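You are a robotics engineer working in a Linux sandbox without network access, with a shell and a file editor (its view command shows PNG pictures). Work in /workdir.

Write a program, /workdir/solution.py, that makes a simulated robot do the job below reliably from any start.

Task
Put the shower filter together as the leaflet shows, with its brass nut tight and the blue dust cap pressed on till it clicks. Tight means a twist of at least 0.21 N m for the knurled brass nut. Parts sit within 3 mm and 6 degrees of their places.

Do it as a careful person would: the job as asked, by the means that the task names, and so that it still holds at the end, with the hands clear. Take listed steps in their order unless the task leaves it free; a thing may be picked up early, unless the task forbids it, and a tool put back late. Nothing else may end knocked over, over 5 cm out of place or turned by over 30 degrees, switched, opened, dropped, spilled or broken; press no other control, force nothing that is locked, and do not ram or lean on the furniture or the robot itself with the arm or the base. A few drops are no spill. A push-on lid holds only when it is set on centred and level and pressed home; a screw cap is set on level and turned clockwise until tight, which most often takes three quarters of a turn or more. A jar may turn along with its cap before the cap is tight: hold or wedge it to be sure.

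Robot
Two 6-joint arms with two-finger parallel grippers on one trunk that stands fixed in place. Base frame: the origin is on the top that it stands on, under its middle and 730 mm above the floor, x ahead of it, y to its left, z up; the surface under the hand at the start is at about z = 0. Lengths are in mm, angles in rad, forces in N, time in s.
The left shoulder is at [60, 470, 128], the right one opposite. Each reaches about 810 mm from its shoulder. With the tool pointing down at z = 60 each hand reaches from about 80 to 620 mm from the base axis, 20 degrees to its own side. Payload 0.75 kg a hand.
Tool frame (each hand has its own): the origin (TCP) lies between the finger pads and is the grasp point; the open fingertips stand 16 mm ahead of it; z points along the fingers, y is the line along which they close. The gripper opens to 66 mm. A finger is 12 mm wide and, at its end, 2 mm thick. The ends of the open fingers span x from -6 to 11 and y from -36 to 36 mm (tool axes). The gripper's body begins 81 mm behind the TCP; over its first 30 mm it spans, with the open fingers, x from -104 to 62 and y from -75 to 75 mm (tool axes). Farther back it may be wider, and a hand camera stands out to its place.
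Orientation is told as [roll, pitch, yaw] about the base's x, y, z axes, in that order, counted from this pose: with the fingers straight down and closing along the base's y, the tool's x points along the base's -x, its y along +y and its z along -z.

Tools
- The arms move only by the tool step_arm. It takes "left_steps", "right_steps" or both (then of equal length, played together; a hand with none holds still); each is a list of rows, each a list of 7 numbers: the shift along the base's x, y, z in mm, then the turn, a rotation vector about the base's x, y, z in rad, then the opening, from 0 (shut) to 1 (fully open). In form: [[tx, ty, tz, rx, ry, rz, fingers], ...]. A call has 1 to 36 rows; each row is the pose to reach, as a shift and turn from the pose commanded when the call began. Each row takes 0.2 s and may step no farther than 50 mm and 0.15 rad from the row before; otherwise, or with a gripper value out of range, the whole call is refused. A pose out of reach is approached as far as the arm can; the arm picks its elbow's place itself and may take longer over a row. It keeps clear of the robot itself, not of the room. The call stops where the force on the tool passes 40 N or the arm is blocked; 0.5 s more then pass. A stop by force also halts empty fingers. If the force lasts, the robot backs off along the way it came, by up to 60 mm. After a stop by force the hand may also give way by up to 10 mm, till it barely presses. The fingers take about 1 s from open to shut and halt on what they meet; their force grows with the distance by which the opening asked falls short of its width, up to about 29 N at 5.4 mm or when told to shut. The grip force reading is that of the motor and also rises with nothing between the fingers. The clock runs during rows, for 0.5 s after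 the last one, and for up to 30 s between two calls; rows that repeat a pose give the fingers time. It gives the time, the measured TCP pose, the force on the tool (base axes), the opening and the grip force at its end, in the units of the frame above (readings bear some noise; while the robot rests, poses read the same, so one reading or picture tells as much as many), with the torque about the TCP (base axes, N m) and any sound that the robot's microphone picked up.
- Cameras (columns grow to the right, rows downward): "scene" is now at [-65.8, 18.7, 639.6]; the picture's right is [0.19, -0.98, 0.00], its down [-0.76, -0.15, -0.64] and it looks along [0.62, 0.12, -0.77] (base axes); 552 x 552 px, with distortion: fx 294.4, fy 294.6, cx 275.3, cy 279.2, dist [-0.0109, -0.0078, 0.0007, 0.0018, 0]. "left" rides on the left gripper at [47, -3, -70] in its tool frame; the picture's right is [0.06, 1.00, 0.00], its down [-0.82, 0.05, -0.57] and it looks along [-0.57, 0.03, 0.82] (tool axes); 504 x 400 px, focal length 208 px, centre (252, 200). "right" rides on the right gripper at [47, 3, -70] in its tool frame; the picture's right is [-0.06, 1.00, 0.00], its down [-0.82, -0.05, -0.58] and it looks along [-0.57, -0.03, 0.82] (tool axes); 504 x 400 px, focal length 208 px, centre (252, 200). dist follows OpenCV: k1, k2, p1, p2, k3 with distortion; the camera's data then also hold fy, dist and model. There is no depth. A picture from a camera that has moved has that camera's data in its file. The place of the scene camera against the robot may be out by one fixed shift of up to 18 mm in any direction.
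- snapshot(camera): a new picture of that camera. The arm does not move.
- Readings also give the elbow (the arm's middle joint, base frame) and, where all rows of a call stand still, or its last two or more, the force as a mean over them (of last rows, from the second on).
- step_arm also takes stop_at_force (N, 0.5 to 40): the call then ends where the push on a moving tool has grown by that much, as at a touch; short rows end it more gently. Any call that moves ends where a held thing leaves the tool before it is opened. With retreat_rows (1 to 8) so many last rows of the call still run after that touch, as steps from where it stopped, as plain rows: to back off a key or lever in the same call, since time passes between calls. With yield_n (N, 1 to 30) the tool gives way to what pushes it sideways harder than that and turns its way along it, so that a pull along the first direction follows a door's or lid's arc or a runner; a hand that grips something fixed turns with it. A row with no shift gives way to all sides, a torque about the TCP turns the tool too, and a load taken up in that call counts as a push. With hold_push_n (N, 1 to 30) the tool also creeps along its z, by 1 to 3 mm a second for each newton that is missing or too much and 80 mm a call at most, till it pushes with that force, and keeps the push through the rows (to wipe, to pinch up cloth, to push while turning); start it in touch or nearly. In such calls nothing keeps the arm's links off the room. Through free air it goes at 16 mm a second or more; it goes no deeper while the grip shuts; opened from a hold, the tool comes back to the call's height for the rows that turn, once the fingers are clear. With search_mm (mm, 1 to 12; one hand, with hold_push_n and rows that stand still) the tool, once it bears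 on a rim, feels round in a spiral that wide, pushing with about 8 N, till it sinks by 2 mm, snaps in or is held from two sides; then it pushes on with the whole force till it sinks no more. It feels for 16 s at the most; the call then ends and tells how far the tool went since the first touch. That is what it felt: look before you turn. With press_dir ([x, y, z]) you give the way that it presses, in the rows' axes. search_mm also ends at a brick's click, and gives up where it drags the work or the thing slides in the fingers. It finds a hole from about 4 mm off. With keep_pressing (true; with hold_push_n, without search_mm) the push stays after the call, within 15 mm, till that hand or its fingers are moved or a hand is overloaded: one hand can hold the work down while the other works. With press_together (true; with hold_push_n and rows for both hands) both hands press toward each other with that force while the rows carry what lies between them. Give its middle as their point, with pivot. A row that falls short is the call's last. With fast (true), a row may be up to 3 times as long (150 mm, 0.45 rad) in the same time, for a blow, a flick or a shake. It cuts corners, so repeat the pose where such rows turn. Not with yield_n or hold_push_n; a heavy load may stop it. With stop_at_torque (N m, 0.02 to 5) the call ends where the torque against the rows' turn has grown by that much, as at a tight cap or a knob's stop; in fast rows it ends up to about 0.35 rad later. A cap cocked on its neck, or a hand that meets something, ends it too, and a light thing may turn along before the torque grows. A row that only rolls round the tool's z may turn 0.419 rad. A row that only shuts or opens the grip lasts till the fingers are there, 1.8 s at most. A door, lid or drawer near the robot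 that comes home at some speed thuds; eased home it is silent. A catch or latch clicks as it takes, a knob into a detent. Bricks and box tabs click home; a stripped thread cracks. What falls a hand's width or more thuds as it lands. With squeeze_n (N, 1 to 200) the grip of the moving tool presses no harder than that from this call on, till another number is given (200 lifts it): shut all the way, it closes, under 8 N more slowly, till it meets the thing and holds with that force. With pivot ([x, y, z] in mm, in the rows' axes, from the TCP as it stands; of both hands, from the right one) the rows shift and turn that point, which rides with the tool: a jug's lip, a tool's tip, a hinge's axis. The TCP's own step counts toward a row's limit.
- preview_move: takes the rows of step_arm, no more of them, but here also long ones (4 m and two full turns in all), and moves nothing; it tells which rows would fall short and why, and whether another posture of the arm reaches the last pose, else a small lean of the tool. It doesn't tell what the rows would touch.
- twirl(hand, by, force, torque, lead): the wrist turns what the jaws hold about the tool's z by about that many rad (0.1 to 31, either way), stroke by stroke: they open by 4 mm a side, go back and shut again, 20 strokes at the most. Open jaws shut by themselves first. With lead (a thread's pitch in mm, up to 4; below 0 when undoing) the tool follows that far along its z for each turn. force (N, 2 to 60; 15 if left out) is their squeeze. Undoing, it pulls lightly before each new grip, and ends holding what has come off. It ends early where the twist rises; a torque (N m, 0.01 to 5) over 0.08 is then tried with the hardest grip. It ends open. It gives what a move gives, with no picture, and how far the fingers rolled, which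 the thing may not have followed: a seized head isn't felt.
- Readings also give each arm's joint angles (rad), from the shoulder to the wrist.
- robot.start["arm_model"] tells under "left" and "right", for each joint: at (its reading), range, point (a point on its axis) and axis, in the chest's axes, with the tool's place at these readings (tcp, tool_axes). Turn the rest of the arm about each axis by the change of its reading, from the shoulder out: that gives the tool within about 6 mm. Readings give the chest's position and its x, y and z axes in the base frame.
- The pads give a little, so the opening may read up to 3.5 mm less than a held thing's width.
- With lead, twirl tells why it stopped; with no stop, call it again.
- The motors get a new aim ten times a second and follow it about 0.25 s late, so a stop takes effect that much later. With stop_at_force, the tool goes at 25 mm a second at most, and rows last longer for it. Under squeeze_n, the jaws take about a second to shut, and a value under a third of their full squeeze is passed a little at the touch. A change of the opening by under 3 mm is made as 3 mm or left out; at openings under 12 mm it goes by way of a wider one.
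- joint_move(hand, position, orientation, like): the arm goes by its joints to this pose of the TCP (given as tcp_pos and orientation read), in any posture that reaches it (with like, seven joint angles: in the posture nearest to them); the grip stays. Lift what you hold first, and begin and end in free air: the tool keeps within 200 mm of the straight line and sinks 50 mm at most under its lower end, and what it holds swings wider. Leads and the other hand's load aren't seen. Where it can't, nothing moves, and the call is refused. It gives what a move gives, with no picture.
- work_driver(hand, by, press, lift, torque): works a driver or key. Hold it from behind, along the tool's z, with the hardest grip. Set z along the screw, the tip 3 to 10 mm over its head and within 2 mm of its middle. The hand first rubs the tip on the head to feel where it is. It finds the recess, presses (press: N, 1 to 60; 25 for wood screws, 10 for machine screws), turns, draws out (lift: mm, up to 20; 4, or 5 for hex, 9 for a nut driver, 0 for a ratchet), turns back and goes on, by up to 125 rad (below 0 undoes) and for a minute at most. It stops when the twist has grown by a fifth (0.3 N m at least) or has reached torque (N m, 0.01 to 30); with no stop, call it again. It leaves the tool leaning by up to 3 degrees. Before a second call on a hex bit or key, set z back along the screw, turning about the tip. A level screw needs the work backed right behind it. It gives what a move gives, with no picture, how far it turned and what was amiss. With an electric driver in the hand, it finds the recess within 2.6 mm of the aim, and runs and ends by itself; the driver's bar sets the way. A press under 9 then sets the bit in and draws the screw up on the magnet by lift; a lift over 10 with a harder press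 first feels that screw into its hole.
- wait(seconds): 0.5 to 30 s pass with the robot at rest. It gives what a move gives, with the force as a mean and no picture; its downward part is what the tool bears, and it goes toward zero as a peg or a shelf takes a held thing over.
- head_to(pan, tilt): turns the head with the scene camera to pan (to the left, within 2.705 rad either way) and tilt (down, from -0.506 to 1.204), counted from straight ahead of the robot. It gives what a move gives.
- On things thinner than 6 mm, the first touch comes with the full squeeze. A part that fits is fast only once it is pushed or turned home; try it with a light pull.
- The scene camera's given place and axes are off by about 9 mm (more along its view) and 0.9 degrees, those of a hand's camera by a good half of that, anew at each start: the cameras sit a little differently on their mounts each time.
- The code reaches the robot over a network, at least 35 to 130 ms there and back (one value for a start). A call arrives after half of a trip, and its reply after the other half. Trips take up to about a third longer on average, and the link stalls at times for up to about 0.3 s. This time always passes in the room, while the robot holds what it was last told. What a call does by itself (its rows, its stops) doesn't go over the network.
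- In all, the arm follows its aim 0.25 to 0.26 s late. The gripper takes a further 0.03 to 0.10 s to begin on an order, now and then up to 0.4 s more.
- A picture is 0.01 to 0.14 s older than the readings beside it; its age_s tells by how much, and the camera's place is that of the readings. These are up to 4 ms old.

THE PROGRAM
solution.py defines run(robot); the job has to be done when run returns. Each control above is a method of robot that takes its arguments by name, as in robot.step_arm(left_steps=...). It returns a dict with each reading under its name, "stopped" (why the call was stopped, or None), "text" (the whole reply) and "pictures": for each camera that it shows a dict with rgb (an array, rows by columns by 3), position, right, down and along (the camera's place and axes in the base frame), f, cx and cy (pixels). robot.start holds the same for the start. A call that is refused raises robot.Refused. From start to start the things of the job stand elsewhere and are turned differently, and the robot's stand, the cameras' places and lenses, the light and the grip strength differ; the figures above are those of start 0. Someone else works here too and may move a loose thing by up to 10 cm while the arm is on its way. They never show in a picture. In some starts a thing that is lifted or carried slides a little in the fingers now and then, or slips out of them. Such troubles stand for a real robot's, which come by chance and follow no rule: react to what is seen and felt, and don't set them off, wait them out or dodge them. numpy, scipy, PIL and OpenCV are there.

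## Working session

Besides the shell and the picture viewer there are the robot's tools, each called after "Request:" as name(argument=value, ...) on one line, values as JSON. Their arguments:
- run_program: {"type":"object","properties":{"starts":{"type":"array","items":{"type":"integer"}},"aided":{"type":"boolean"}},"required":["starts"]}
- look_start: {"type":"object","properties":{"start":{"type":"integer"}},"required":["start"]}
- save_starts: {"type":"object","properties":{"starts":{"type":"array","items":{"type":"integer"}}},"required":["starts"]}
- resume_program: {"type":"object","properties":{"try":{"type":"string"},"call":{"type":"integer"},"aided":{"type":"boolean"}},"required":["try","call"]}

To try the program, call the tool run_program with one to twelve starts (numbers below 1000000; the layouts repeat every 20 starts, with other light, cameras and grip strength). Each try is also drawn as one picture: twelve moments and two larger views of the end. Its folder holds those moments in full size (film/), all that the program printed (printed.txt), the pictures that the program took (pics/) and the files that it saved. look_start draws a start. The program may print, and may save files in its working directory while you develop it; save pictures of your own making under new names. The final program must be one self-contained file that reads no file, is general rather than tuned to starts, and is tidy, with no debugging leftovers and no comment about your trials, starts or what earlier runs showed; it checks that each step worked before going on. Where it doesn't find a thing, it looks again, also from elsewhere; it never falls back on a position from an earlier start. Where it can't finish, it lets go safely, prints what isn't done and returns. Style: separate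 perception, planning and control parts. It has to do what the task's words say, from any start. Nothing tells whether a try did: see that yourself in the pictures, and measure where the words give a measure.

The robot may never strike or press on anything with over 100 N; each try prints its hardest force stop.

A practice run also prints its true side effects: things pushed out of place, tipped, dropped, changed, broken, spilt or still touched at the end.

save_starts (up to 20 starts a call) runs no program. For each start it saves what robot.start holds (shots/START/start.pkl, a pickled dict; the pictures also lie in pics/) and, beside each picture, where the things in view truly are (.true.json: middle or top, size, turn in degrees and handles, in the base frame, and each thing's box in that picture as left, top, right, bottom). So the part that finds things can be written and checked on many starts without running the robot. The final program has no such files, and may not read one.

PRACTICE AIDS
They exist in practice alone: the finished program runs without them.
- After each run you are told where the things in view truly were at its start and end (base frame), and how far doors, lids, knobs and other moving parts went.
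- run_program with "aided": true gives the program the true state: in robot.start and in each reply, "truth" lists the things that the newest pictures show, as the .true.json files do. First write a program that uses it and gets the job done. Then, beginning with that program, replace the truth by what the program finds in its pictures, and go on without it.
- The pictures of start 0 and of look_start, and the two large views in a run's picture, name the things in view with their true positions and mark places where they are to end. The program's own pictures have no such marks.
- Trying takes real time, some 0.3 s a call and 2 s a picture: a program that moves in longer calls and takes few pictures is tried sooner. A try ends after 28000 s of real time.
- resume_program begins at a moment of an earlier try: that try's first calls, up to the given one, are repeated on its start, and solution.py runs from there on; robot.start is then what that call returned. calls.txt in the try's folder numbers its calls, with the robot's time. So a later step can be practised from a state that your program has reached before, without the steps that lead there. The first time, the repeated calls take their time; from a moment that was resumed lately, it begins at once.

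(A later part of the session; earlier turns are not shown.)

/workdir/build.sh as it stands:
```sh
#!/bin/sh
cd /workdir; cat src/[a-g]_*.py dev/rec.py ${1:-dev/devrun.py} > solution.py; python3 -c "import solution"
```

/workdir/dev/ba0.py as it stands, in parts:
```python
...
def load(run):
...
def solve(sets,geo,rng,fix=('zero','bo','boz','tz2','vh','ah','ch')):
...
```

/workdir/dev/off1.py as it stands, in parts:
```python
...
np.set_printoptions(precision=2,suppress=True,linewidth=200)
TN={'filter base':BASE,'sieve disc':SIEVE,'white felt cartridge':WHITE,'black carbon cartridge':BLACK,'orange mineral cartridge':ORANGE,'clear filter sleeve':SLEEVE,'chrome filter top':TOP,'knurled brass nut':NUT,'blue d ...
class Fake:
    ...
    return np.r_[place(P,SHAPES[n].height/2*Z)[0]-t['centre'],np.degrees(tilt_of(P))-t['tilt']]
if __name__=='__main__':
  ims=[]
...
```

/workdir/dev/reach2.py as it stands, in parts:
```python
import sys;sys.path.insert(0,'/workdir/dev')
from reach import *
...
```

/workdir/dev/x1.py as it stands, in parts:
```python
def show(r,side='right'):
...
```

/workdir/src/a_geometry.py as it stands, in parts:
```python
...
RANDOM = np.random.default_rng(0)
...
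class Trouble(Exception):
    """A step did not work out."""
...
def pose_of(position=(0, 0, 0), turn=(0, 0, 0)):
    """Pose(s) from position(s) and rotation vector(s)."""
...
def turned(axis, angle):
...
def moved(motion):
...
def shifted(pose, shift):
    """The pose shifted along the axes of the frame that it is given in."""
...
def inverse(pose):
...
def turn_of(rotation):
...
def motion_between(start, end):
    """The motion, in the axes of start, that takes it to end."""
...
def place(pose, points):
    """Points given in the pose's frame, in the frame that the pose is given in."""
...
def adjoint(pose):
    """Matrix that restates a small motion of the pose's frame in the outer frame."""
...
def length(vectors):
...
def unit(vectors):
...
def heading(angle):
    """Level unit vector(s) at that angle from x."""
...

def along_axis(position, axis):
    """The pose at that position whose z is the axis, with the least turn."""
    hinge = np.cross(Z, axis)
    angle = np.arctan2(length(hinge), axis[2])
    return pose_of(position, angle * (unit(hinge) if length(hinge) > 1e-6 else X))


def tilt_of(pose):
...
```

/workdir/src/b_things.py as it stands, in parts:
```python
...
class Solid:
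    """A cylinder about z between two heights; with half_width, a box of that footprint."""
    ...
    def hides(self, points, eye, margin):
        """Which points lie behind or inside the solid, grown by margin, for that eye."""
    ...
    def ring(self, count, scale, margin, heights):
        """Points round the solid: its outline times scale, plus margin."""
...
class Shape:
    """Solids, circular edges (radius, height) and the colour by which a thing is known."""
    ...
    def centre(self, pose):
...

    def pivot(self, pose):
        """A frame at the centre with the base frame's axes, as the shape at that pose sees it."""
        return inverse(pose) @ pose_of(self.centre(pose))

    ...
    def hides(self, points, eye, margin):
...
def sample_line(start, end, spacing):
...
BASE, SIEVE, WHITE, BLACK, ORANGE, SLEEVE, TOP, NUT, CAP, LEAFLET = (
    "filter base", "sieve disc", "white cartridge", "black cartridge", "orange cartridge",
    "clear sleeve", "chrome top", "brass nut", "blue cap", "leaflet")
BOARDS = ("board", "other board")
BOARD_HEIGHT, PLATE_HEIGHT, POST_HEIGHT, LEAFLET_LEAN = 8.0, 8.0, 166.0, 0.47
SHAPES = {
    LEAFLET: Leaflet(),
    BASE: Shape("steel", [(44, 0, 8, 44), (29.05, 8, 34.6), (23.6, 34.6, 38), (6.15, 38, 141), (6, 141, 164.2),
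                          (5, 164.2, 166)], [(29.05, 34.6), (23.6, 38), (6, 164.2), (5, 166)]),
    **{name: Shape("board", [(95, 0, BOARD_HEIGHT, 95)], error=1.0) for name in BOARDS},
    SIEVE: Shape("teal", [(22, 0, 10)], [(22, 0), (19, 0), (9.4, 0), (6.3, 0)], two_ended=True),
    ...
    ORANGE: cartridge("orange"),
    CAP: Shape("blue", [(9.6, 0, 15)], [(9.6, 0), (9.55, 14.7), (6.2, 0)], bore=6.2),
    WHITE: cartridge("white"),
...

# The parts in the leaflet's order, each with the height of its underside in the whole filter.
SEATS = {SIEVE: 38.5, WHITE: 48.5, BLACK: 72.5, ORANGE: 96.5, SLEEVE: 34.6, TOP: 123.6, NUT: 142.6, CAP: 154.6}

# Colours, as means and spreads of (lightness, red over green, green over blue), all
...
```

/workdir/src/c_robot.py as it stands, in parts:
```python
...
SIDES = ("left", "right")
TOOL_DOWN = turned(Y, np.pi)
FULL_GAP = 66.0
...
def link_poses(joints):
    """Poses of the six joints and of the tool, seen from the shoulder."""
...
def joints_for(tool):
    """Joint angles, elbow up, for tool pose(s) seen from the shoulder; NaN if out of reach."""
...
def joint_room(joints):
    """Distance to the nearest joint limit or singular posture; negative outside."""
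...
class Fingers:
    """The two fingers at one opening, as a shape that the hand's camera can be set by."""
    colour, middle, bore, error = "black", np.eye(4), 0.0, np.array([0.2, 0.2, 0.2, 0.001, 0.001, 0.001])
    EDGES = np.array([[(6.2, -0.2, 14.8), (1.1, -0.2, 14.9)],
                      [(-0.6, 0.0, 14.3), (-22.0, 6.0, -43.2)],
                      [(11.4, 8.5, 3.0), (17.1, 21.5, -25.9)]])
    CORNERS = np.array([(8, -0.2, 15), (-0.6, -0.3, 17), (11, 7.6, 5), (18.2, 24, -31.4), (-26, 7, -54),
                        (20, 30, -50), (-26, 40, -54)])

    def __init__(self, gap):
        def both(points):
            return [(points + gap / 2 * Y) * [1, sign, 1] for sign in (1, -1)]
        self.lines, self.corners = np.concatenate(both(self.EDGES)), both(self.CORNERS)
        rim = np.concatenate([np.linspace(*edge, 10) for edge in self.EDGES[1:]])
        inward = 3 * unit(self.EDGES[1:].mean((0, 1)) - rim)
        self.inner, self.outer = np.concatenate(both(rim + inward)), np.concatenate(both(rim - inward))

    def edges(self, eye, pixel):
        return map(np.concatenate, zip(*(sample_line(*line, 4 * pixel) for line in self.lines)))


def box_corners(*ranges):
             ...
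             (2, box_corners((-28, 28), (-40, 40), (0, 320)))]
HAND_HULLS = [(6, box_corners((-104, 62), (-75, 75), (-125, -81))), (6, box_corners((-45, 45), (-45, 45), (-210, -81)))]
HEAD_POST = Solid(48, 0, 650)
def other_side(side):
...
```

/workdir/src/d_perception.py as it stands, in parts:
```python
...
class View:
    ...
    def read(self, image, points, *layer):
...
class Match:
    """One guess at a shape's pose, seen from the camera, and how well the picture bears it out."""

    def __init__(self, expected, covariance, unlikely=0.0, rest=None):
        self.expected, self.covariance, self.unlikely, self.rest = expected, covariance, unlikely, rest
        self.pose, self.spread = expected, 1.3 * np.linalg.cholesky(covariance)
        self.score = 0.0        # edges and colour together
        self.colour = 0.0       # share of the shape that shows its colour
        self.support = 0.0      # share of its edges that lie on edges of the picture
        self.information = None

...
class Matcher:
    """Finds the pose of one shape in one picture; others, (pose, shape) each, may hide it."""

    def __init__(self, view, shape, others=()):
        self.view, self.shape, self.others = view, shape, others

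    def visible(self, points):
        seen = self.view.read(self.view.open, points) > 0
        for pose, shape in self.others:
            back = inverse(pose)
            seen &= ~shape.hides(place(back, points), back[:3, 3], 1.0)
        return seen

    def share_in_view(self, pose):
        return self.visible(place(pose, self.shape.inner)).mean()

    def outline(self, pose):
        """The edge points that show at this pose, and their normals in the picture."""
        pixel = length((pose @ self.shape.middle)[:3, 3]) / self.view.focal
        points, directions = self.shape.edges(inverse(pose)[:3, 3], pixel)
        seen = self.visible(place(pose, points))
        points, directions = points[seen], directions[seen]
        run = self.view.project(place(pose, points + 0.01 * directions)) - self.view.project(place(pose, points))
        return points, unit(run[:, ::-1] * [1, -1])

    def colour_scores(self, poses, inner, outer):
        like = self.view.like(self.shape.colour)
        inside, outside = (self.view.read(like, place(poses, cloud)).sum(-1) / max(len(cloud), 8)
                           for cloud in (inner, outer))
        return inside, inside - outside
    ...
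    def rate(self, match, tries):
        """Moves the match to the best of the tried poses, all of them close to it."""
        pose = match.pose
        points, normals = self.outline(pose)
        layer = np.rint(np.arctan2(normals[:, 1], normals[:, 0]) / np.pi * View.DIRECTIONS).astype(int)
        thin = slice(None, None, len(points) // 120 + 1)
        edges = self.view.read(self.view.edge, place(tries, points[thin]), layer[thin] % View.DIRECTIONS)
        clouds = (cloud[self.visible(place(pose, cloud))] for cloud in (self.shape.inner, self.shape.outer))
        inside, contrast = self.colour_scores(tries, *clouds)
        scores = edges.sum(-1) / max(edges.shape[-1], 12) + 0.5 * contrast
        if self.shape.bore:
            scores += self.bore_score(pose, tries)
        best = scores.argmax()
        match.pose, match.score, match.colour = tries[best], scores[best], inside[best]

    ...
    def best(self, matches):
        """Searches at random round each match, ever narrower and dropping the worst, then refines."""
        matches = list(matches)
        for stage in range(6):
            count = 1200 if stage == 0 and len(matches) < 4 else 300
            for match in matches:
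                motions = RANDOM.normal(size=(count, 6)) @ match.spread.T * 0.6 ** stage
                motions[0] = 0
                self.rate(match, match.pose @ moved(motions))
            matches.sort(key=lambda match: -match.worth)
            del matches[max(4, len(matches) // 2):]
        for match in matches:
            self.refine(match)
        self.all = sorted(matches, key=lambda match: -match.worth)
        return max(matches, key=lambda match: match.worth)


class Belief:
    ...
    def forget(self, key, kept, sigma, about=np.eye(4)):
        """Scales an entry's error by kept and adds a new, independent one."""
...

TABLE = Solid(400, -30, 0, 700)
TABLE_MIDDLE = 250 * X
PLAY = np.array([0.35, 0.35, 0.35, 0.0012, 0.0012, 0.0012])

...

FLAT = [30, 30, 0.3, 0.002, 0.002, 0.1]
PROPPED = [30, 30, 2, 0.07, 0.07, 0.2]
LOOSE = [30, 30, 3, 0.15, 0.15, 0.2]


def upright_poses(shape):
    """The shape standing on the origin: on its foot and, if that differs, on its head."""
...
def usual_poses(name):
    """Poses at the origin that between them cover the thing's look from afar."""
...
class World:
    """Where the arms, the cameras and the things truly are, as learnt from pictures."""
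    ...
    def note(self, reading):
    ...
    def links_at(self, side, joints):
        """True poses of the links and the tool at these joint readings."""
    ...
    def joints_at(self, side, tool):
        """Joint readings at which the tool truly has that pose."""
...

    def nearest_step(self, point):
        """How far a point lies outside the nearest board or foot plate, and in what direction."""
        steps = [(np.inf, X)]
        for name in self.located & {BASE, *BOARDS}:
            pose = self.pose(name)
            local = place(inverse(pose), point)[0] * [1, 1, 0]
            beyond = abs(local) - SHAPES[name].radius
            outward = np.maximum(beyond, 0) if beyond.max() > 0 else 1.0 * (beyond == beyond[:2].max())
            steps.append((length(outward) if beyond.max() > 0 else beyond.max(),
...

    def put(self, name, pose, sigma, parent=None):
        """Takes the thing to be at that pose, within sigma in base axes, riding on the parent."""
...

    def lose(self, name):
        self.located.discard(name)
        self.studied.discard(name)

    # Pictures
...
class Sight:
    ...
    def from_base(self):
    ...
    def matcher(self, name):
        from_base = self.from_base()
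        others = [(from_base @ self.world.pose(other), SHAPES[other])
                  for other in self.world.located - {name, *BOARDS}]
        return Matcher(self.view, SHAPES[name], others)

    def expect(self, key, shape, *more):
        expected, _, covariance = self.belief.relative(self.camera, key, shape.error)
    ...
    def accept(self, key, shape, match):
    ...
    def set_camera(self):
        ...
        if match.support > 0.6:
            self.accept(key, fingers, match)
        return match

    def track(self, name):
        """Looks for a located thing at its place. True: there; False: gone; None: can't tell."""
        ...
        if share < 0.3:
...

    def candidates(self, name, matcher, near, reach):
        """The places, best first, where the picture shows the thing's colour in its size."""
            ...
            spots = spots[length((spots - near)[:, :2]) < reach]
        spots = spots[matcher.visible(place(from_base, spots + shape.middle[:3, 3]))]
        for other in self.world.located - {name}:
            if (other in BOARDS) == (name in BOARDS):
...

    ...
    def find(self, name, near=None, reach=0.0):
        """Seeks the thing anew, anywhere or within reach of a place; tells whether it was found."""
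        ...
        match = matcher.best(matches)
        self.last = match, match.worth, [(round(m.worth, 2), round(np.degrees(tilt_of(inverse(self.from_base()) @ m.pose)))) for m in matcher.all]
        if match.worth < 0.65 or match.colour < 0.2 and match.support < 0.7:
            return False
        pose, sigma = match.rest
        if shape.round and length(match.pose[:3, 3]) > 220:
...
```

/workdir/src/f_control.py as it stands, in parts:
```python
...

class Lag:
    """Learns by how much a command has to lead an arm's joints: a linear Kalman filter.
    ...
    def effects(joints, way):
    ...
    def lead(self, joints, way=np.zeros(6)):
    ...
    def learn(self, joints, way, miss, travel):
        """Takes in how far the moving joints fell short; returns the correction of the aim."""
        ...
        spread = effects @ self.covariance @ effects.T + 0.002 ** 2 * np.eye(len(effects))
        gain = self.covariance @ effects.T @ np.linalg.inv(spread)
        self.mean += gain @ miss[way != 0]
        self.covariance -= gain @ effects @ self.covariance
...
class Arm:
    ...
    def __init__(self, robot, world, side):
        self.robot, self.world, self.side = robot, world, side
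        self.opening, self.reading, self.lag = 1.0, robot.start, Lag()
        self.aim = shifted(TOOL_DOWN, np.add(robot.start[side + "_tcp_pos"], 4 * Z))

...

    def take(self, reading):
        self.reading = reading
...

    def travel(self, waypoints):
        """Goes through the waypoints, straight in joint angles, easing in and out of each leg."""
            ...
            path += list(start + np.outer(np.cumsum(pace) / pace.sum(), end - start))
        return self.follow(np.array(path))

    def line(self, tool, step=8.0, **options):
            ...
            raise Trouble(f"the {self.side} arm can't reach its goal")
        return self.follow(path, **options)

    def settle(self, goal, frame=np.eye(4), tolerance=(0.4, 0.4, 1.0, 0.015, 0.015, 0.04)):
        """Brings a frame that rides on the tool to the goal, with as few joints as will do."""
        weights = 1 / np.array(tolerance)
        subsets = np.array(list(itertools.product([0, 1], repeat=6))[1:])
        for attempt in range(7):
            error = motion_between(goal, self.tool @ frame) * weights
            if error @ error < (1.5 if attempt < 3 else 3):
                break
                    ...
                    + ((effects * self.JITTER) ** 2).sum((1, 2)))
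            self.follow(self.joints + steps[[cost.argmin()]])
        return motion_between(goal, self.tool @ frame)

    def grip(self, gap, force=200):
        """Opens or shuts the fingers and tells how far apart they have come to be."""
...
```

View /tmp/s.png

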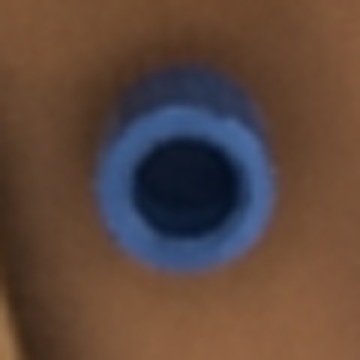

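```bash
cd /workdir; cp -r src /tmp/src_old; python3 - <<'E'
def sub(p,pairs):
    s=open(p).read()
    for a,b in pairs:
        assert a in s,(p,a)
        s=s.replace(a,b)
    open(p,'w').write(s)
def cut(p,a,b,new=''):
    s=open(p).read();i=s.index(a);j=s.index(b,i) if b else len(s)
    open(p,'w').write(s[:i]+new+s[j:])

cut('src/a_geometry.py','\n\ndef along_axis',None)
sub('src/b_things.py',[
('''Shape("blue", [(9.6, 0, 15)], [(9.6, 0), (9.55, 14.7), (6.2, 0)], bore=6.2)''',
 '''Shape("blue", [(10, 0, 13.1), (8.6, 13.1, 15.2)], [(10, 0), (10, 13.1), (8.6, 15.2), (6.2, 0)], bore=6.2)'''),
('''# The parts in the leaflet's order, each with the height of its underside in the whole filter.
SEATS = {SIEVE: 38.5, WHITE: 48.5, BLACK: 72.5, ORANGE: 96.5, SLEEVE: 34.6, TOP: 123.6, NUT: 142.6, CAP: 154.6}
''','''# The parts in the leaflet's order, each with the height at which its underside comes to rest on the post.
SEATS = {SIEVE: 38.5, WHITE: 48.5, BLACK: 72.5, ORANGE: 96.5, SLEEVE: 34.6, TOP: 123.6, NUT: 152.3, CAP: 158.5}
NUT_TIGHT_HEIGHT, THREAD_PITCH = 142.4, 1.5
'''),
('''    def pivot(self, pose):''','''    def ends(self, pose):
        """The pose and, if both ends are alike, the same turned end for end."""
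        return [pose] + [pose @ pose_of(self.height * Z, np.pi * X)] * self.two_ended

    def pivot(self, pose):'''),
])
p='src/d_perception.py'
sub(p,[
('''    """Finds the pose of one shape in one picture; others, (pose, shape) each, may hide it."""

    def __init__(self, view, shape, others=()):
        self.view, self.shape, self.others = view, shape, others

    def visible(self, points):
        seen = self.view.read(self.view.open, points) > 0
        for pose, shape in self.others:
            back = inverse(pose)
            seen &= ~shape.hides(place(back, points), back[:3, 3], 1.0)
        return seen

    def share_in_view(self, pose):
        return self.visible(place(pose, self.shape.inner)).mean()

    def outline(self, pose):
        """The edge points that show at this pose, and their normals in the picture."""
        pixel = length((pose @ self.shape.middle)[:3, 3]) / self.view.focal
        points, directions = self.shape.edges(inverse(pose)[:3, 3], pixel)
        seen = self.visible(place(pose, points))
''','''    """Finds the pose of one shape in one picture.

    Others and riders, (pose, shape) each, may hide it; the riders' poses are in its own frame.
    """

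    def __init__(self, view, shape, others=(), riders=()):
        self.view, self.shape, self.others, self.riders = view, shape, others, riders

    def visible(self, points, pose):
        """Which of the shape's own points show when it has that pose."""
        points = place(pose, points)
        seen = self.view.read(self.view.open, points) > 0
        for where, shape in [*self.others, *((pose @ seat, shape) for seat, shape in self.riders)]:
            back = inverse(where)
            seen &= ~shape.hides(place(back, points), back[:3, 3], 1.0)
        return seen

    def edges(self, pose):
        pixel = length((pose @ self.shape.middle)[:3, 3]) / self.view.focal
        return self.shape.edges(inverse(pose)[:3, 3], pixel)

    def shares_in_view(self, pose):
        """The shares of the shape's edges and of its body that show."""
        edges = self.visible(self.edges(pose)[0], pose)
        return edges.sum() / max(len(edges), 1), self.visible(self.shape.inner, pose).mean()

    def outline(self, pose):
        """The edge points that show at this pose, and their normals in the picture."""
        points, directions = self.edges(pose)
        seen = self.visible(points, pose)
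'''),
("cloud[self.visible(place(pose, cloud))]","cloud[self.visible(cloud, pose)]"),
("        self.all = sorted(matches, key=lambda match: -match.worth)\n",""),
("TABLE = Solid(400, -30, 0, 700)\nTABLE_MIDDLE = 250 * X\n",""),
("unlikely=0.0, rest=None):\n        self.expected, self.covariance, self.unlikely, self.rest = expected, covariance, unlikely, rest",
 "unlikely=0.0, premise=None):\n        self.expected, self.covariance, self.unlikely, self.premise = expected, covariance, unlikely, premise"),
("pose, sigma = match.rest","pose, sigma = match.premise"),
('''        others = [(from_base @ self.world.pose(other), SHAPES[other])
                  for other in self.world.located - {name, *BOARDS}]
        return Matcher(self.view, SHAPES[name], others)
''','''        others = [(from_base @ self.world.pose(other), SHAPES[other])
                  for other in self.world.neighbours(name) - set(BOARDS)]
        riders = [(self.belief.values[part], SHAPES[part]) for part in self.world.stack if name == BASE]
        return Matcher(self.view, SHAPES[name], others, riders)
'''),
("            self.accept(key, fingers, match)\n        return match\n","            self.accept(key, fingers, match)\n"),
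("spots = spots[matcher.visible(place(from_base, spots + shape.middle[:3, 3]))]\n        for other in self.world.located - {name}:",
 "spots = spots[Matcher(self.view, shape, matcher.others).visible(spots + shape.middle[:3, 3], from_base)]\n        for other in self.world.neighbours(name):"),
("        self.last = match, match.worth, [(round(m.worth, 2), round(np.degrees(tilt_of(inverse(self.from_base()) @ m.pose)))) for m in matcher.all]\n",""),
('''    def nearest_step(self, point):''','''    def centre(self, name):
        return SHAPES[name].centre(self.pose(name))

    def neighbours(self, name):
        """The other located things, without those that ride on this one."""
        return self.located - {name, *(self.stack if name == BASE else ())}

    def on_post(self, frame, height):
        """The pose on the post's axis at that height, turned about it like the frame."""
        base = self.pose(BASE)
        way = (inverse(base) @ frame)[:2, 0]
        return base @ pose_of(height * Z, np.arctan2(way[1], way[0]) * Z)

    def from_post(self, name):
        """The middle of a part's underside, in the base's frame."""
        return (inverse(self.pose(BASE)) @ self.pose(name))[:3, 3]

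    def nearest_step(self, point):'''),
('''    def lose(self, name):
        self.located.discard(name)
        self.studied.discard(name)
''','''    def loosen(self, name, sigma):
        """Allows for the thing having moved by about sigma, in base axes."""
        self.belief.forget(name, 1, sigma, SHAPES[name].pivot(self.pose(name)))

    def lose(self, name):
        self.located.discard(name)
        self.studied.discard(name)
        if name in self.stack:
            self.stack.remove(name)

    def holder(self, name):
        return next((side for side in SIDES if self.held[side] == name), None)
'''),
("FLAT = [30","FLAT = [30"),
("LOOSE = [30, 30, 3, 0.15, 0.15, 0.2]\n",'''LOOSE = [30, 30, 3, 0.15, 0.15, 0.2]
SHOVED = [7, 7, 0.3, 0.003, 0.003, 0.15]
SLID = [4, 4, 4, 0.25, 0.25, 0.25]
'''),
])
cut(p,"    def track(self, name):","    def candidates(",'''    def track(self, name, slack):
        """Looks for a located thing at its place or, less readily, within slack of it.

        Tells True if it is there, False if it is gone, and None if the picture doesn't say.
        """
        matcher, shape, pose = self.matcher(name), SHAPES[name], self.world.pose(name)
        edge_share, body_share = matcher.shares_in_view(self.from_base() @ pose)
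        if edge_share < 0.3:
            return None
        matches = [self.expect(name, shape) for _ in range(2)]
        if slack is not None:
            root = adjoint(shape.pivot(pose)) * slack
            matches += [Match(matches[0].expected, matches[0].covariance + root @ root.T, 0.08, slack)
                        for _ in range(3)]
        match = matcher.best(matches)
        if match.support < (0.55 if match.colour > 0.25 else 0.7) or match.surprise > 5:
            return False if body_share > 0.6 and match.colour < 0.25 else None
        if match.premise is not None:
            self.world.loosen(name, match.premise)
        self.accept(name, shape, match)
        return True

''')
open(p,'a').write('''
    def review(self, anew=None, slack=None):
        """Checks the things near the camera against the world; returns those that it made out.

        The thing named by anew is sought afresh; slack tells how far others may have moved.
        """
        world, seen = self.world, set()
        slack = {BASE: SHOVED, **{name: SLID for name in world.held.values()}, **(slack or {})}
        for name in [name for name in SHAPES if name in world.located - {*world.stack[:-2]}]:
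            shape, spot, pose = SHAPES[name], world.centre(name), self.from_base() @ world.pose(name)
            distance, found = length(shape.centre(pose)), None
            if name == anew:
                found = False
            elif name in world.studied or not shape.round:
                found = self.track(name, slack.get(name)) if distance < 400 or name == LEAFLET else None
            elif distance < 330 and self.matcher(name).shares_in_view(pose)[1] > 0.9:
                found = False
            if found is False and name not in world.stack and not world.holder(name):
                found = self.find(name, spot, 130)
                if not found and name in SEATS:
                    world.lose(name)
            if found:
                seen.add(name)
                world.studied.add(name)
        return seen
''')
sub('src/c_robot.py',[("        return map(np.concatenate, zip(*(sample_line(*line, 4 * pixel) for line in self.lines)))","        return tuple(map(np.concatenate, zip(*(sample_line(*line, 4 * pixel) for line in self.lines))))"),
("(20, 30, -50), (-26, 40, -54)])","(26, 30, -50), (-26, 40, -54)])"),
("HAND_HULLS = [(6, box_corners((-104, 62), (-75, 75), (-125, -81))), (6, box_corners((-45, 45), (-45, 45), (-210, -81)))]",
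 """HAND_HULLS = [(6, box_corners((-28, 28), (-76, 76), (-108, -50))), (6, box_corners((-108, 0), (-26, 26), (-138, -92))),
              (6, box_corners((25, 66), (-18, 18), (-92, -56))), (6, box_corners((-42, 42), (-42, 42), (-215, -100)))]""")])
E
cat > src/e_planning.py <<'E'


# ----------------------------------------------------------------------------------------
# Planning
# ----------------------------------------------------------------------------------------

PAD = np.array([2.5, 0.0, 11.0])        # the spot of the finger pads that is set on a part's axis
TIP = np.array([3.0, 0.0, 16.0])        # the middle of the shut fingers' end
TIP_CORNER = np.array([7.5, 0.0, 15.0])  # the spot of a leaning finger that touches first
HOVER = 45.0                            # height above a grip from which the hand looks and comes down
ENTRY = POST_HEIGHT + 14                # height of a part's underside when it is brought over the post
NUT_GRIP, NUT_GAP = 20.0, 42.0          # the TCP's height above the nut's underside, and the open gap round it
AZIMUTHS = np.arange(24) * np.pi / 12

# Angles between the tool and a part's axis that are tried on a standing, a lying and an upended part.
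UPRIGHT_LEANS = np.radians([0, 12, 22, 32, 44, -15, -32])
LYING_LEANS = np.radians([42, 50, 58, 90, -42, -50, -90])
UPENDED_LEANS = np.radians([132, -137])

SHOULDER_SOLIDS = Solid(75, -128, 40), Solid(105, -128, -105)
ARM_SOLIDS = [(2, np.eye(4), Solid(42, 0, 300)), (6, np.eye(4), Solid(36, -215, -105)),
              (6, np.eye(4), Solid(28, -105, -50, 75)), (6, pose_of(-70 * X), Solid(36, -135, -93, 24)),
              (6, pose_of(45 * X), Solid(18, -90, -58)), (6, np.eye(4), Solid(15, -50, 16, 50))]


def hand_points(gap):
    """Points on the hand, in the tool's frame, each with the room it needs: rows of x, y, z, room."""
    tips = np.array([(8, 0, 15), (-1, 0, 16.5), (8, 2.5, 14), (-1, 2.5, 15)])
    roots = np.array([(25, 7, -54), (-27, 7, -54), (25, 30, -50), (-27, 30, -50)])
    share = np.array([0, 0.1, 0.2, 0.35, 0.5, 0.75, 1])[:, None, None]
    finger = (tips + share * (roots - tips)).reshape(-1, 3) + gap / 2 * Y
    finger = np.c_[finger, 0.05 * (16.5 - finger[:, 2])]
    rail = box_corners((-18, 0, 18), np.linspace(-69, 69, 11), [-87], [10])
    mount = np.r_[box_corners([-98], (-16, 0, 16), (-103, -120), [10]),
                  box_corners((-80, -62, -44), (-16, 0, 16), [-112], [10])]
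    camera = np.array([(50, 0, -75, 19), (34, 0, -86, 10)])
    return np.r_[finger, finger * [1, -1, 1, 1], rail, mount, camera]


def without_tips(points):
    return points[points[:, 2] < -5]


def part_points(shape, pose):
    """Points on a part at that pose, in the form of hand_points."""
    body = shape.solids[0]
    heights = np.linspace(0, shape.height, int(shape.height / 20) + 2)
    rings = [body.ring(14, scale, 0, np.full(14, z)) for z in heights for scale in (1, 0.5)[:1 + (z == 0)]]
    points = place(pose, np.concatenate(rings + [np.zeros((1, 3))]))
    return np.c_[points, np.zeros(len(points))]


def leaning(point, lean, spot):
    """The tool with that spot of it at the point; a positive lean dips the camera's side."""
    return pose_of(point, -lean * Y) @ TOOL_DOWN @ pose_of(-spot)


def spun(pose, angles):
    """The pose turned about its own z by these angles, counted from where its y is level."""
    return pose @ turned(Z, np.arctan2(pose[2, 1], pose[2, 0]) + angles)


def open_gap(shape):
    return min(FULL_GAP, 2 * shape.radius + 16)


def grip_options(shape, pose):
    """The leans, and the heights on the part from best to worst, at which it may be gripped."""
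    deepest = min(shape.height - 5, 14)
    if pose[2, 2] > 0.7:
        return UPRIGHT_LEANS, shape.height - np.arange(deepest, -1, -1.5)
    if pose[2, 2] > -0.7:
        return LYING_LEANS, np.array([max(shape.height / 2, shape.height - 30)])
    return UPENDED_LEANS, np.arange(min(deepest, shape.height / 2), 2, -1.5)


@dataclass
class Pick:
    """A way to take a part: the hand, the part's frame, and the tool's pose in that frame."""
    side: str
    frame: np.ndarray
    grip: np.ndarray
    cost: float

    @property
    def tool(self):
        return self.frame @ self.grip

    def adjust(self, shape, pose):
        """Follows the part to a newly seen pose; tells whether that differed only a little."""
        frames = np.concatenate([spun(end, np.radians(np.arange(360))) for end in shape.ends(pose)])
        frame = frames[(frames * self.frame)[:, :3, :3].sum((1, 2)).argmax()]
        change, self.frame = motion_between(self.frame @ shape.middle, frame @ shape.middle), frame
        return length(change[:3]) < 9 and length(change[3:]) < 0.2


class Planner:
    """Chooses grips, viewpoints and routes that the arms reach and that touch nothing."""

    def __init__(self, world):
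        self.world = world

    # Room

    def obstacles(self, side, ignore=()):
        """(inverse pose, solid or shape, extra room) for everything that the arm must miss."""
        world, other = self.world, other_side(side)
        found = [(np.eye(4), HEAD_POST, 5)]
        found += [(pose, solid, 5) for pose in world.shoulders.values() for solid in SHOULDER_SOLIDS]
        if other not in ignore:
            links = world.links_at(other, world.joints(other))
            found += [(links[link] @ pose, solid, 0) for link, pose, solid in ARM_SOLIDS]
        for name in world.located - {*ignore, world.held[side]}:
            room = 10 if name == LEAFLET else 0 if name in world.studied else 12
            found.append((world.pose(name), SHAPES[name], room))
        return [(inverse(pose), solid, room) for pose, solid, room in found]

    def clearance(self, side, joints, points, ignore=()):
        """Least free room round hand and forearm at each row of joint angles; negative: a clash."""
        links = self.world.links_at(side, joints)
        spots = np.concatenate([place(links[6], points[:, :3]), place(links[6], np.outer([-140, -170, -200], Z)),
                                place(links[2], np.outer([0, 80, 150, 200, 250], Z))], -2)
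        room = np.r_[points[:, 3], np.full(8, 42.0)]
        least = (spots[..., 2] - room).min(-1)
        for back, solid, extra in self.obstacles(side, ignore):
            near = solid.distance(place(back, spots[..., ::6, :])).min(-1) < 120
            if near.any():
                free = (solid.distance(place(back, spots[near])) - room).min(-1) - extra
                least[near] = np.minimum(least[near], free)
        return least

    def hand(self, side, gap=None):
        """The hand's points with what it holds, at the given or the present opening."""
        world, name = self.world, self.world.held[side]
        points = hand_points(world.gaps[side] if gap is None else gap)
        return np.r_[points, part_points(SHAPES[name], world.belief.values[name])] if name else points

    def strain(self, side, tools, points, lifts=(0,), least=1.2, ignore=()):
        """Cost of having the tool at each pose and at these lifts above it; infinite if it can't.

        The other arm is taken to be out of the way by then.
        """
        cost = np.zeros(len(tools))
        for lift in lifts:
            left = np.flatnonzero(np.isfinite(cost))
            joints = self.world.joints_at(side, shifted(tools[left], lift * Z))
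            room = joint_room(joints)
            free = np.full(len(left), -99.0)
            free[room > 0] = self.clearance(side, joints[room > 0], points, [*ignore, *SIDES])
            posture = (0.12 * abs(joints[:, 3]) + 0.05 * abs(joints[:, 5]) + 2 * np.clip(0.3 - room, 0, 1)
                       + 0.08 * np.clip(least + 3 + min(lift / 4, 5) - free, 0, 8))
            cost[left] = np.where(free >= least, np.maximum(cost[left], posture), np.inf)
        return cost

    # Taking and placing

    def picks(self, name, pose):
        """The best pick for each hand and lean that has one, the cheapest first."""
        shape, found = SHAPES[name], []
        points = hand_points(open_gap(shape))
        for end in shape.ends(pose):
            if shape.two_ended and end[2, 2] < -0.7:
                continue
            frames, (leans, heights) = spun(end, AZIMUTHS), grip_options(shape, end)
            for side, lean in itertools.product(SIDES, leans):
                grips = leaning(np.outer(heights, Z), lean, PAD)
                tools = frames[None] @ grips[:, None]
                roll = abs(tools[..., 2, 1])
                sound = (tools[..., 2, 2] < -0.6) & (roll < (0.55 if abs(end[2, 2]) > 0.7 else 0.2))
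                cost = np.full(sound.shape, np.inf)
                cost[sound] = self.strain(side, tools[sound], points, (0, HOVER / 2, HOVER), ignore=[name])
                cost += 0.6 * np.linspace(0, 1, len(heights))[:, None] + 0.5 * roll + 0.7 * abs(lean)
                height, azimuth = np.unravel_index(cost.argmin(), cost.shape)
                if np.isfinite(cost.min()):
                    found.append(Pick(side, frames[azimuth], grips[height], cost.min()))
        return sorted(found, key=lambda pick: pick.cost)

    def seating(self, name, side, grip):
        """The best turn of the part on the post for that grip, as its pose at the seat, and the cost."""
        shape, seat = SHAPES[name], SEATS[name]
        frames = self.world.pose(BASE) @ pose_of(seat * Z) @ turned(Z, AZIMUTHS)
        if grip[2, 2] > -0.5:
            return frames[0], np.inf
        lifts = np.linspace(ENTRY - seat, max(0, POST_HEIGHT - seat - shape.height - 50), 4)
        points = hand_points(open_gap(shape))
        cost = self.strain(side, frames @ grip, points, lifts, -1.5, [name, *self.world.stack])
        return frames[cost.argmin()], cost.min()

    def release_height(self, name, side, frame):
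        """How low the hand can bring the held part before the post gets in its way."""
        world, heights = self.world, np.arange(SEATS[name], POST_HEIGHT, 3)[::-1]
        tools = shifted(world.on_post(frame, 0), np.outer(heights, Z)) @ inverse(world.belief.values[name])
        points = without_tips(hand_points(open_gap(SHAPES[name])))
        free = np.isfinite(self.strain(side, tools, points, least=2, ignore=world.stack))
        return heights[max(np.cumprod(free).sum() - 1, 0)]

    def direct(self, name, pose):
        """The best pick from which the same hand can put the part on the post, or None."""
        best, least = None, np.inf
        for pick in self.picks(name, pose):
            if pick.cost < least:
                cost = pick.cost + self.seating(name, pick.side, pick.grip)[1]
                best, least = (pick, cost) if cost < least else (best, least)
        return best

    def resting_places(self, name, side, grip):
        """Free places where the hand can set the part down, standing if the grip allows; best first."""
        world, shape = self.world, SHAPES[name]
        rests = [np.eye(4), *(pose_of(shape.radius * Z, np.pi / 2 * way) @ inverse(shape.middle) for way in (Y, -Y))]
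        rest = rests[0] if grip[2, 2] < -0.6 else min(rests[1:], key=lambda rest: (rest @ grip)[2, 2])
        spots, width = box_corners(np.arange(120, 460, 30), np.arange(-420, 421, 30), [0]), max(shape.radius, shape.height / 2)
        outside = np.array([world.nearest_step(spot)[0] for spot in spots])
        spots[outside < 0, 2] = BOARD_HEIGHT
        free = abs(outside) > width + 15
        for other in world.located - {name, *BOARDS}:
            free &= SHAPES[other].distance(place(inverse(world.pose(other)), spots + 10 * Z)) > width + 50
        poses = (pose_of(spots[free])[:, None] @ turned(Z, AZIMUTHS[::2]) @ rest).reshape(-1, 4, 4)
        poses = poses[RANDOM.permutation(len(poses))[:600]]
        cost = self.strain(side, poses @ grip, hand_points(open_gap(shape)), (0, HOVER), 0.5, [name])
        cost += 0.002 * length(poses[:, :3, 3] - world.centre(BASE))
        return poses[cost.argsort()[:np.isfinite(cost).sum()]]

    def relay(self, name, side, grip):
        """A resting place from which a new grip takes the part on to the post, or None."""
        return next((pose for pose in self.resting_places(name, side, grip)[:12] if self.direct(name, pose)), None)

    def pick(self, name):
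        """How to take the part: straight to the post if that can be, else by way of the table."""
        pose = self.world.pose(name)
        detours = (pick for pick in self.picks(name, pose)[:6] if self.relay(name, pick.side, pick.grip) is not None)
        pick = self.direct(name, pose) or next(detours, None)
        if not pick:
            raise Trouble(f"neither hand can take the {name} where it is")
        return pick

    # Work on the stack; these poses are in the base's frame

    def holding(self, side):
        """The tool's pose and opening with both fingertips on the base's plate."""
        along_edge = [(30 * -X, skew, 58) for skew in (0, -0.12, 0.12, -0.22, 0.22)]
        on_corner = [(np.array([-31, -31, 0]), np.pi / 4 + skew, 12) for skew in (0, -0.3, 0.3, -0.55, 0.55)]
        options = []
        for rank, (spot, skew, gap) in enumerate(along_edge + on_corner):
            leans = np.array([0.87, 0.8, 0.93])
            tools = (turned(Z, np.arange(4) * np.pi / 2)[:, None] @ pose_of(spot + PLATE_HEIGHT * Z, skew * Z)
                     @ np.array([leaning(0 * Z, lean, TIP_CORNER) for lean in leans])).reshape(-1, 4, 4)
            cost = self.strain(side, self.world.pose(BASE) @ tools, without_tips(hand_points(gap)), (0, 15, 30))
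            cost += np.tile(4 * abs(leans - leans[0]), 4) + 0.12 * rank
            options.append((cost.min(), tools[cost.argmin()], gap))
        return self.cheapest(options, "hold the base")

    def turning(self):
        """The hand that best stands upright over the nut."""
        tools = self.world.pose(BASE) @ pose_of((SEATS[NUT] + NUT_GRIP) * Z) @ turned(Z, AZIMUTHS) @ TOOL_DOWN
        points = without_tips(hand_points(NUT_GAP))
        options = [(self.strain(side, tools, points, (0, 12)).min(), side) for side in SIDES]
        return self.cheapest(options, "stand over the nut")[0]

    def stroke(self, side):
        """The widest range through which the wrist can roll while it holds the nut."""
        rolls, free = np.linspace(-2.3, 2.3, 47), True
        for height in (SEATS[NUT], NUT_TIGHT_HEIGHT):
            joints = self.world.joints_at(side, self.world.pose(BASE) @ pose_of((height + NUT_GRIP) * Z) @ TOOL_DOWN)
            postures = np.c_[np.tile(joints[:5], (len(rolls), 1)), rolls]
            free &= self.clearance(side, postures, without_tips(hand_points(NUT_GAP))) > 3
        stretch = max(np.split(rolls[free], np.flatnonzero(np.diff(np.flatnonzero(free)) > 1) + 1), key=len)
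        if len(stretch) < 8:
            raise Trouble("the wrist has no room to turn the nut")
        return stretch[0], stretch[-1]

    def pressing(self):
        """The hand, and its pose with the shut fingertips on the cap."""
        top, options = (SEATS[CAP] + SHAPES[CAP].height) * Z, []
        for side, lean in itertools.product(SIDES, (0, 0.15, 0.3, 0.45)):
            tools = turned(Z, AZIMUTHS) @ leaning(top, lean, TIP)
            cost = self.strain(side, self.world.pose(BASE) @ tools, without_tips(hand_points(0)), (0, 20)) + lean
            options.append((cost.min(), side, tools[cost.argmin()]))
        return self.cheapest(options, "press on the cap")

    @staticmethod
    def cheapest(options, purpose):
        cost, *choice = min(options, key=lambda option: option[0])
        if not np.isfinite(cost):
            raise Trouble(f"no hand can {purpose}")
        return choice

    # Looking and getting about

    def viewpoint(self, side, point, distance):
        """Joint angles, not far from the present ones, from which the camera sees the point; or None."""
        tools = np.concatenate([
            pose_of(point) @ turned(Z, AZIMUTHS) @ leaning(0 * Z, lean, np.array([15, 0, away]))
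            for lean in (0, 0.2, 0.4, 0.6) for away in (distance, distance + 40, distance + 90)])
        cost = self.strain(side, tools, self.hand(side, FULL_GAP), least=15)
        cost += 0.006 * length(tools[:, :3, 3] - point) + 0.5 * (1 + tools[:, 2, 2])
        joints = self.world.joints_at(side, tools)
        cost += 0.1 * np.nan_to_num(abs(joints - self.world.joints(side))).sum(1)
        return joints[cost.argmin()] if np.isfinite(cost.min()) else None

    def detours(self, side, joints):
        """Postures above, behind and nearer to the shoulder than the given one."""
        tool = self.world.links_at(side, joints)[-1]
        home = unit((self.world.shoulders[side] - tool)[:3, 3] * [1, 1, 0])
        shifts = [lift * Z + back * home for lift in (0, 30, 70, 130, 200) for back in (0, 60, 140)]
        shifts += [-back * tool[:3, 2] for back in (40, 100)]
        postures = self.world.joints_at(side, shifted(tool, shifts))
        return postures[joint_room(postures) > -0.05]

    def route(self, side, goal):
        """Waypoints in joint angles from the arm's place to the goal, clear of everything."""
        if not joint_room(goal) > -0.15:
            raise Trouble(f"the {side} arm can't reach its goal")
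        ends, points = np.array([self.world.joints(side), goal]), self.hand(side)
        end_room = self.clearance(side, ends, points)
        end_spots = self.world.links_at(side, ends)[-1][:, :3, 3]

        def free(path):
            spots = self.world.links_at(side, path)[-1][:, None, :3, 3]
            needed = (end_room - 1.5 + 0.15 * length(spots - end_spots)).min(1)
            return self.clearance(side, path, points) >= np.minimum(needed, 18)

        vias = np.concatenate([self.detours(side, joints) for joints in (*ends, self.parking(side))])
        stops = np.r_[ends, vias[free(vias)]]
        spans, proven = length(stops[:, None] - stops) + 0.1, set()
        while True:
            onward, route = dijkstra(spans, indices=1, return_predecessors=True)[1], [0]
            while route[-1] != 1:
                route.append(onward[route[-1]])
                if route[-1] < 0:
                    raise Trouble(f"the {side} arm has no clear way")
            for leg in set(itertools.pairwise(route)) - proven:
                first, second = stops[list(leg)]
                if not free(np.linspace(first, second, int(abs(second - first).sum() / 0.06) + 3)).all():
                    spans[leg] = spans[leg[::-1]] = np.inf
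                    break
                proven.add(leg)
            else:
                return stops[route[1:]]

    def clear_above(self, side):
        """The tool's pose straight above, where the hand and its load are off the post or the table."""
        world, tool = self.world, self.world.tool(side)
        points = place(tool, self.hand(side)[:, :3])
        near_post = BASE in world.located and length((tool - world.pose(BASE))[:2, 3]) < 22 + 60 * (tool[2, 3] > 120)
        lifts = np.arange(max((ENTRY + 2 if near_post else HOVER) - points[:, 2].min(), 0), -3, -3)
        tools = shifted(tool, np.outer(lifts, Z))
        return tools[np.argmax(joint_room(world.joints_at(side, tools)) > -0.05)]

    def parking(self, side):
        """Joint angles at which the arm is out of the other's way and out of the head's view."""
        return joints_for(shifted(TOOL_DOWN, [230, np.sign(self.world.shoulders[side][1, 3]) * 15, 120]))
E
python3 - <<'E'
def sub(p,pairs):
    s=open(p).read()
    for a,b in pairs:
        assert a in s,(p,a)
        s=s.replace(a,b)
    open(p,'w').write(s)
def cut(p,a,b,new=''):
    s=open(p).read();i=s.index(a);j=s.index(b,i) if b else len(s)
    open(p,'w').write(s[:i]+new+s[j:])
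p='/workdir/src/f_control.py'
sub(p,[('''        gain = self.covariance @ effects.T @ np.linalg.inv(spread)
''','''        miss = miss[way != 0]
        spread *= max(1, miss @ np.linalg.solve(spread, miss) / 40)
        gain = self.covariance @ effects.T @ np.linalg.inv(spread)
'''),("self.mean += gain @ miss[way != 0]","self.mean += gain @ miss"),
("        self.opening, self.reading, self.lag = 1.0, robot.start, Lag()\n","        self.opening, self.reading, self.lag, self.sounds = 1.0, robot.start, Lag(), \"\"\n"),
])
cut(p,"    def take(self, reading):","    def travel(",'''    def send(self, rows, **options):
        """Runs rows of shifts and turns; raises Trouble if the robot cuts them short."""
        steps = [[*map(float, row), self.opening] for row in rows]
        self.reading = reading = self.robot.step_arm(**{self.side + "_steps": steps}, **options)
        self.world.note(reading)
        self.sounds += str(reading.get("heard", ""))
        if reading["stopped"] or "out of reach" in reading["text"]:
            self.rebase()
            raise Trouble(f"the {self.side} arm was stopped ({reading['stopped'] or 'out of reach'})")

    def rebase(self):
        """The robot has changed its aim by itself: it now lies near the measured pose."""
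        self.aim = self.world.shoulders[self.side] @ link_poses(self.joints)[-1]
        self.lag.covariance[:6, :6] += np.diag([5, 5, 9, 0.02, 0.02, 0.02]) ** 2

    def play(self, commands, **options):
        """Commands these joint angles in turn, with rows in between where a step is too long."""
        aims, goals = [], self.world.shoulders[self.side] @ link_poses(np.array(commands))[-1]
        for start, end in itertools.pairwise([self.aim, *goals]):
            motion = motion_between(start, end)
            count = int(max(length(motion[:3]) / 45, length(motion[3:]) / 0.148)) + 1
            aims += list(start @ moved(np.outer(np.arange(1, count + 1) / count, motion)))
        for first in range(0, len(aims), self.MAX_ROWS):
            batch = aims[first:first + self.MAX_ROWS]
            self.send([[*(aim - self.aim)[:3, 3], *turn_of(aim @ inverse(self.aim))] for aim in batch], **options)
            self.aim = batch[-1]

    def follow(self, path, learn=True, **options):
        """Runs through the joint angles, leading each joint by its friction, and ends at ease."""
        start, way, ways = self.joints, np.zeros(6), []
        for step in np.diff([start, *path], axis=0):
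            way = np.where(abs(step) > 3e-4, np.sign(step), way)
            ways.append(way)
        stations = [(start, 0.8 * ways[0]), *zip(path, ways), (path[-1], way), (path[-1], 0 * way)]
        self.play([joints + self.lag.lead(joints, way) for joints, way in stations], **options)
        if learn:
            error = self.lag.learn(path[-1], way, path[-1] - self.joints, abs(path[-1] - start).max())
            self.aim = pose_of(self.aim[:3, 3] - error[:3], turn_of(pose_of(turn=-error[3:]) @ self.aim))

''')
sub(p,[("        return self.follow(np.array(path))","        self.follow(np.array(path))"),("        return self.follow(path, **options)\n",'''        self.follow(path, **options)

    def roll(self, angle, pitch=0.0, **options):
        """Turns the last joint to that angle, sinking by pitch for each turn."""
        start = self.joints
        sunk = self.world.joints_at(self.side, shifted(self.tool, -pitch * (angle - start[5]) / (2 * np.pi) * Z))
        count = int(abs(angle - start[5]) / 0.14) + 1
        self.follow(np.linspace(start, [*sunk[:5], angle], count + 1)[1:], learn=False, **options)
'''),
("            self.follow(self.joints + steps[[cost.argmin()]])\n        return motion_between(goal, self.tool @ frame)\n",
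 "            step = steps[cost.argmin()]\n            self.follow([self.joints + step * min(1, 0.06 / abs(step).max())])\n")])
cut(p,"    def grip(self",None,'''    def grip(self, gap, force=GRIP_FORCE):
        """Opens or shuts the fingers."""
        self.opening = gap / FULL_GAP
        self.send(np.zeros((2, 6)), squeeze_n=force)

    def press(self, force, keep=False):
        """Pushes straight down on what the fingertips touch; with keep, until the arm next moves."""
        self.send(np.zeros((12, 6)), hold_push_n=force, press_dir=[0, 0, -1], keep_pressing=keep)
        self.rebase()

    @property
    def twist(self):
        """The torque, in N m, against a clockwise turn of the tool that points down."""
        return self.reading[self.side + "_torque"][2]
''')
sub(p,[("class Lag:","GRIP_FORCE = 20\n\n\nclass Lag:")])
E
cat > dev/reach.py <<'E'
import sys,pickle,json,time; sys.path.insert(0,'/workdir');sys.path.insert(0,'/workdir/dev')
from solution import *
TN={'filter base':BASE,'sieve disc':SIEVE,'white felt cartridge':WHITE,'black carbon cartridge':BLACK,'orange mineral cartridge':ORANGE,'clear filter sleeve':SLEEVE,'chrome filter top':TOP,'knurled brass nut':NUT,'blue dust cap':CAP,'shower filter leaflet':LEAFLET,'housing board':BOARDS[0],'cartridge board':BOARDS[1]}
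class Fake:
    def __init__(s,start): s.start=start
def world_of(n):
    S=pickle.load(open(f'/workdir/shots/{n}/start.pkl','rb'));w=World(Fake(S));T={}
    for c in('scene','left','right'):
        T.update({TN[t['name']]:t for t in json.load(open(f'/workdir/shots/{n}/pics/000_{c}.true.json'))['things']})
    for k in SHAPES:
        if k not in T: continue
        t=T[k];c=np.array(t['centre']);yaw=np.radians(t['yaw']);sh=SHAPES[k]
        if k==LEAFLET: P=pose_of(c*[1,1,0]-96*heading(yaw+np.pi/2),(yaw+np.pi/2)*Z)@usual_poses(k)[4]
        elif not sh.round: P=pose_of(c*[1,1,0],yaw*Z)
        else:
            out,way=w.nearest_step(c);P=pose_of(c,np.radians(t['tilt'])*(np.cross(Z,way) if t['tilt']<80 else X))@pose_of(-sh.height/2*Z)
        w.put(k,P,FLAT);w.studied.add(k)
    p=Planner(w)
    for h in SIDES: w.belief.joints[h,'joints']=p.parking(h)
    return w,p
if __name__=='__main__':
  for n in map(int,sys.argv[1:]):
    w,p=world_of(n);o=[];t0=time.time()
    for k in SEATS:
        if k not in w.located: o.append(k[:3]+' ?');continue
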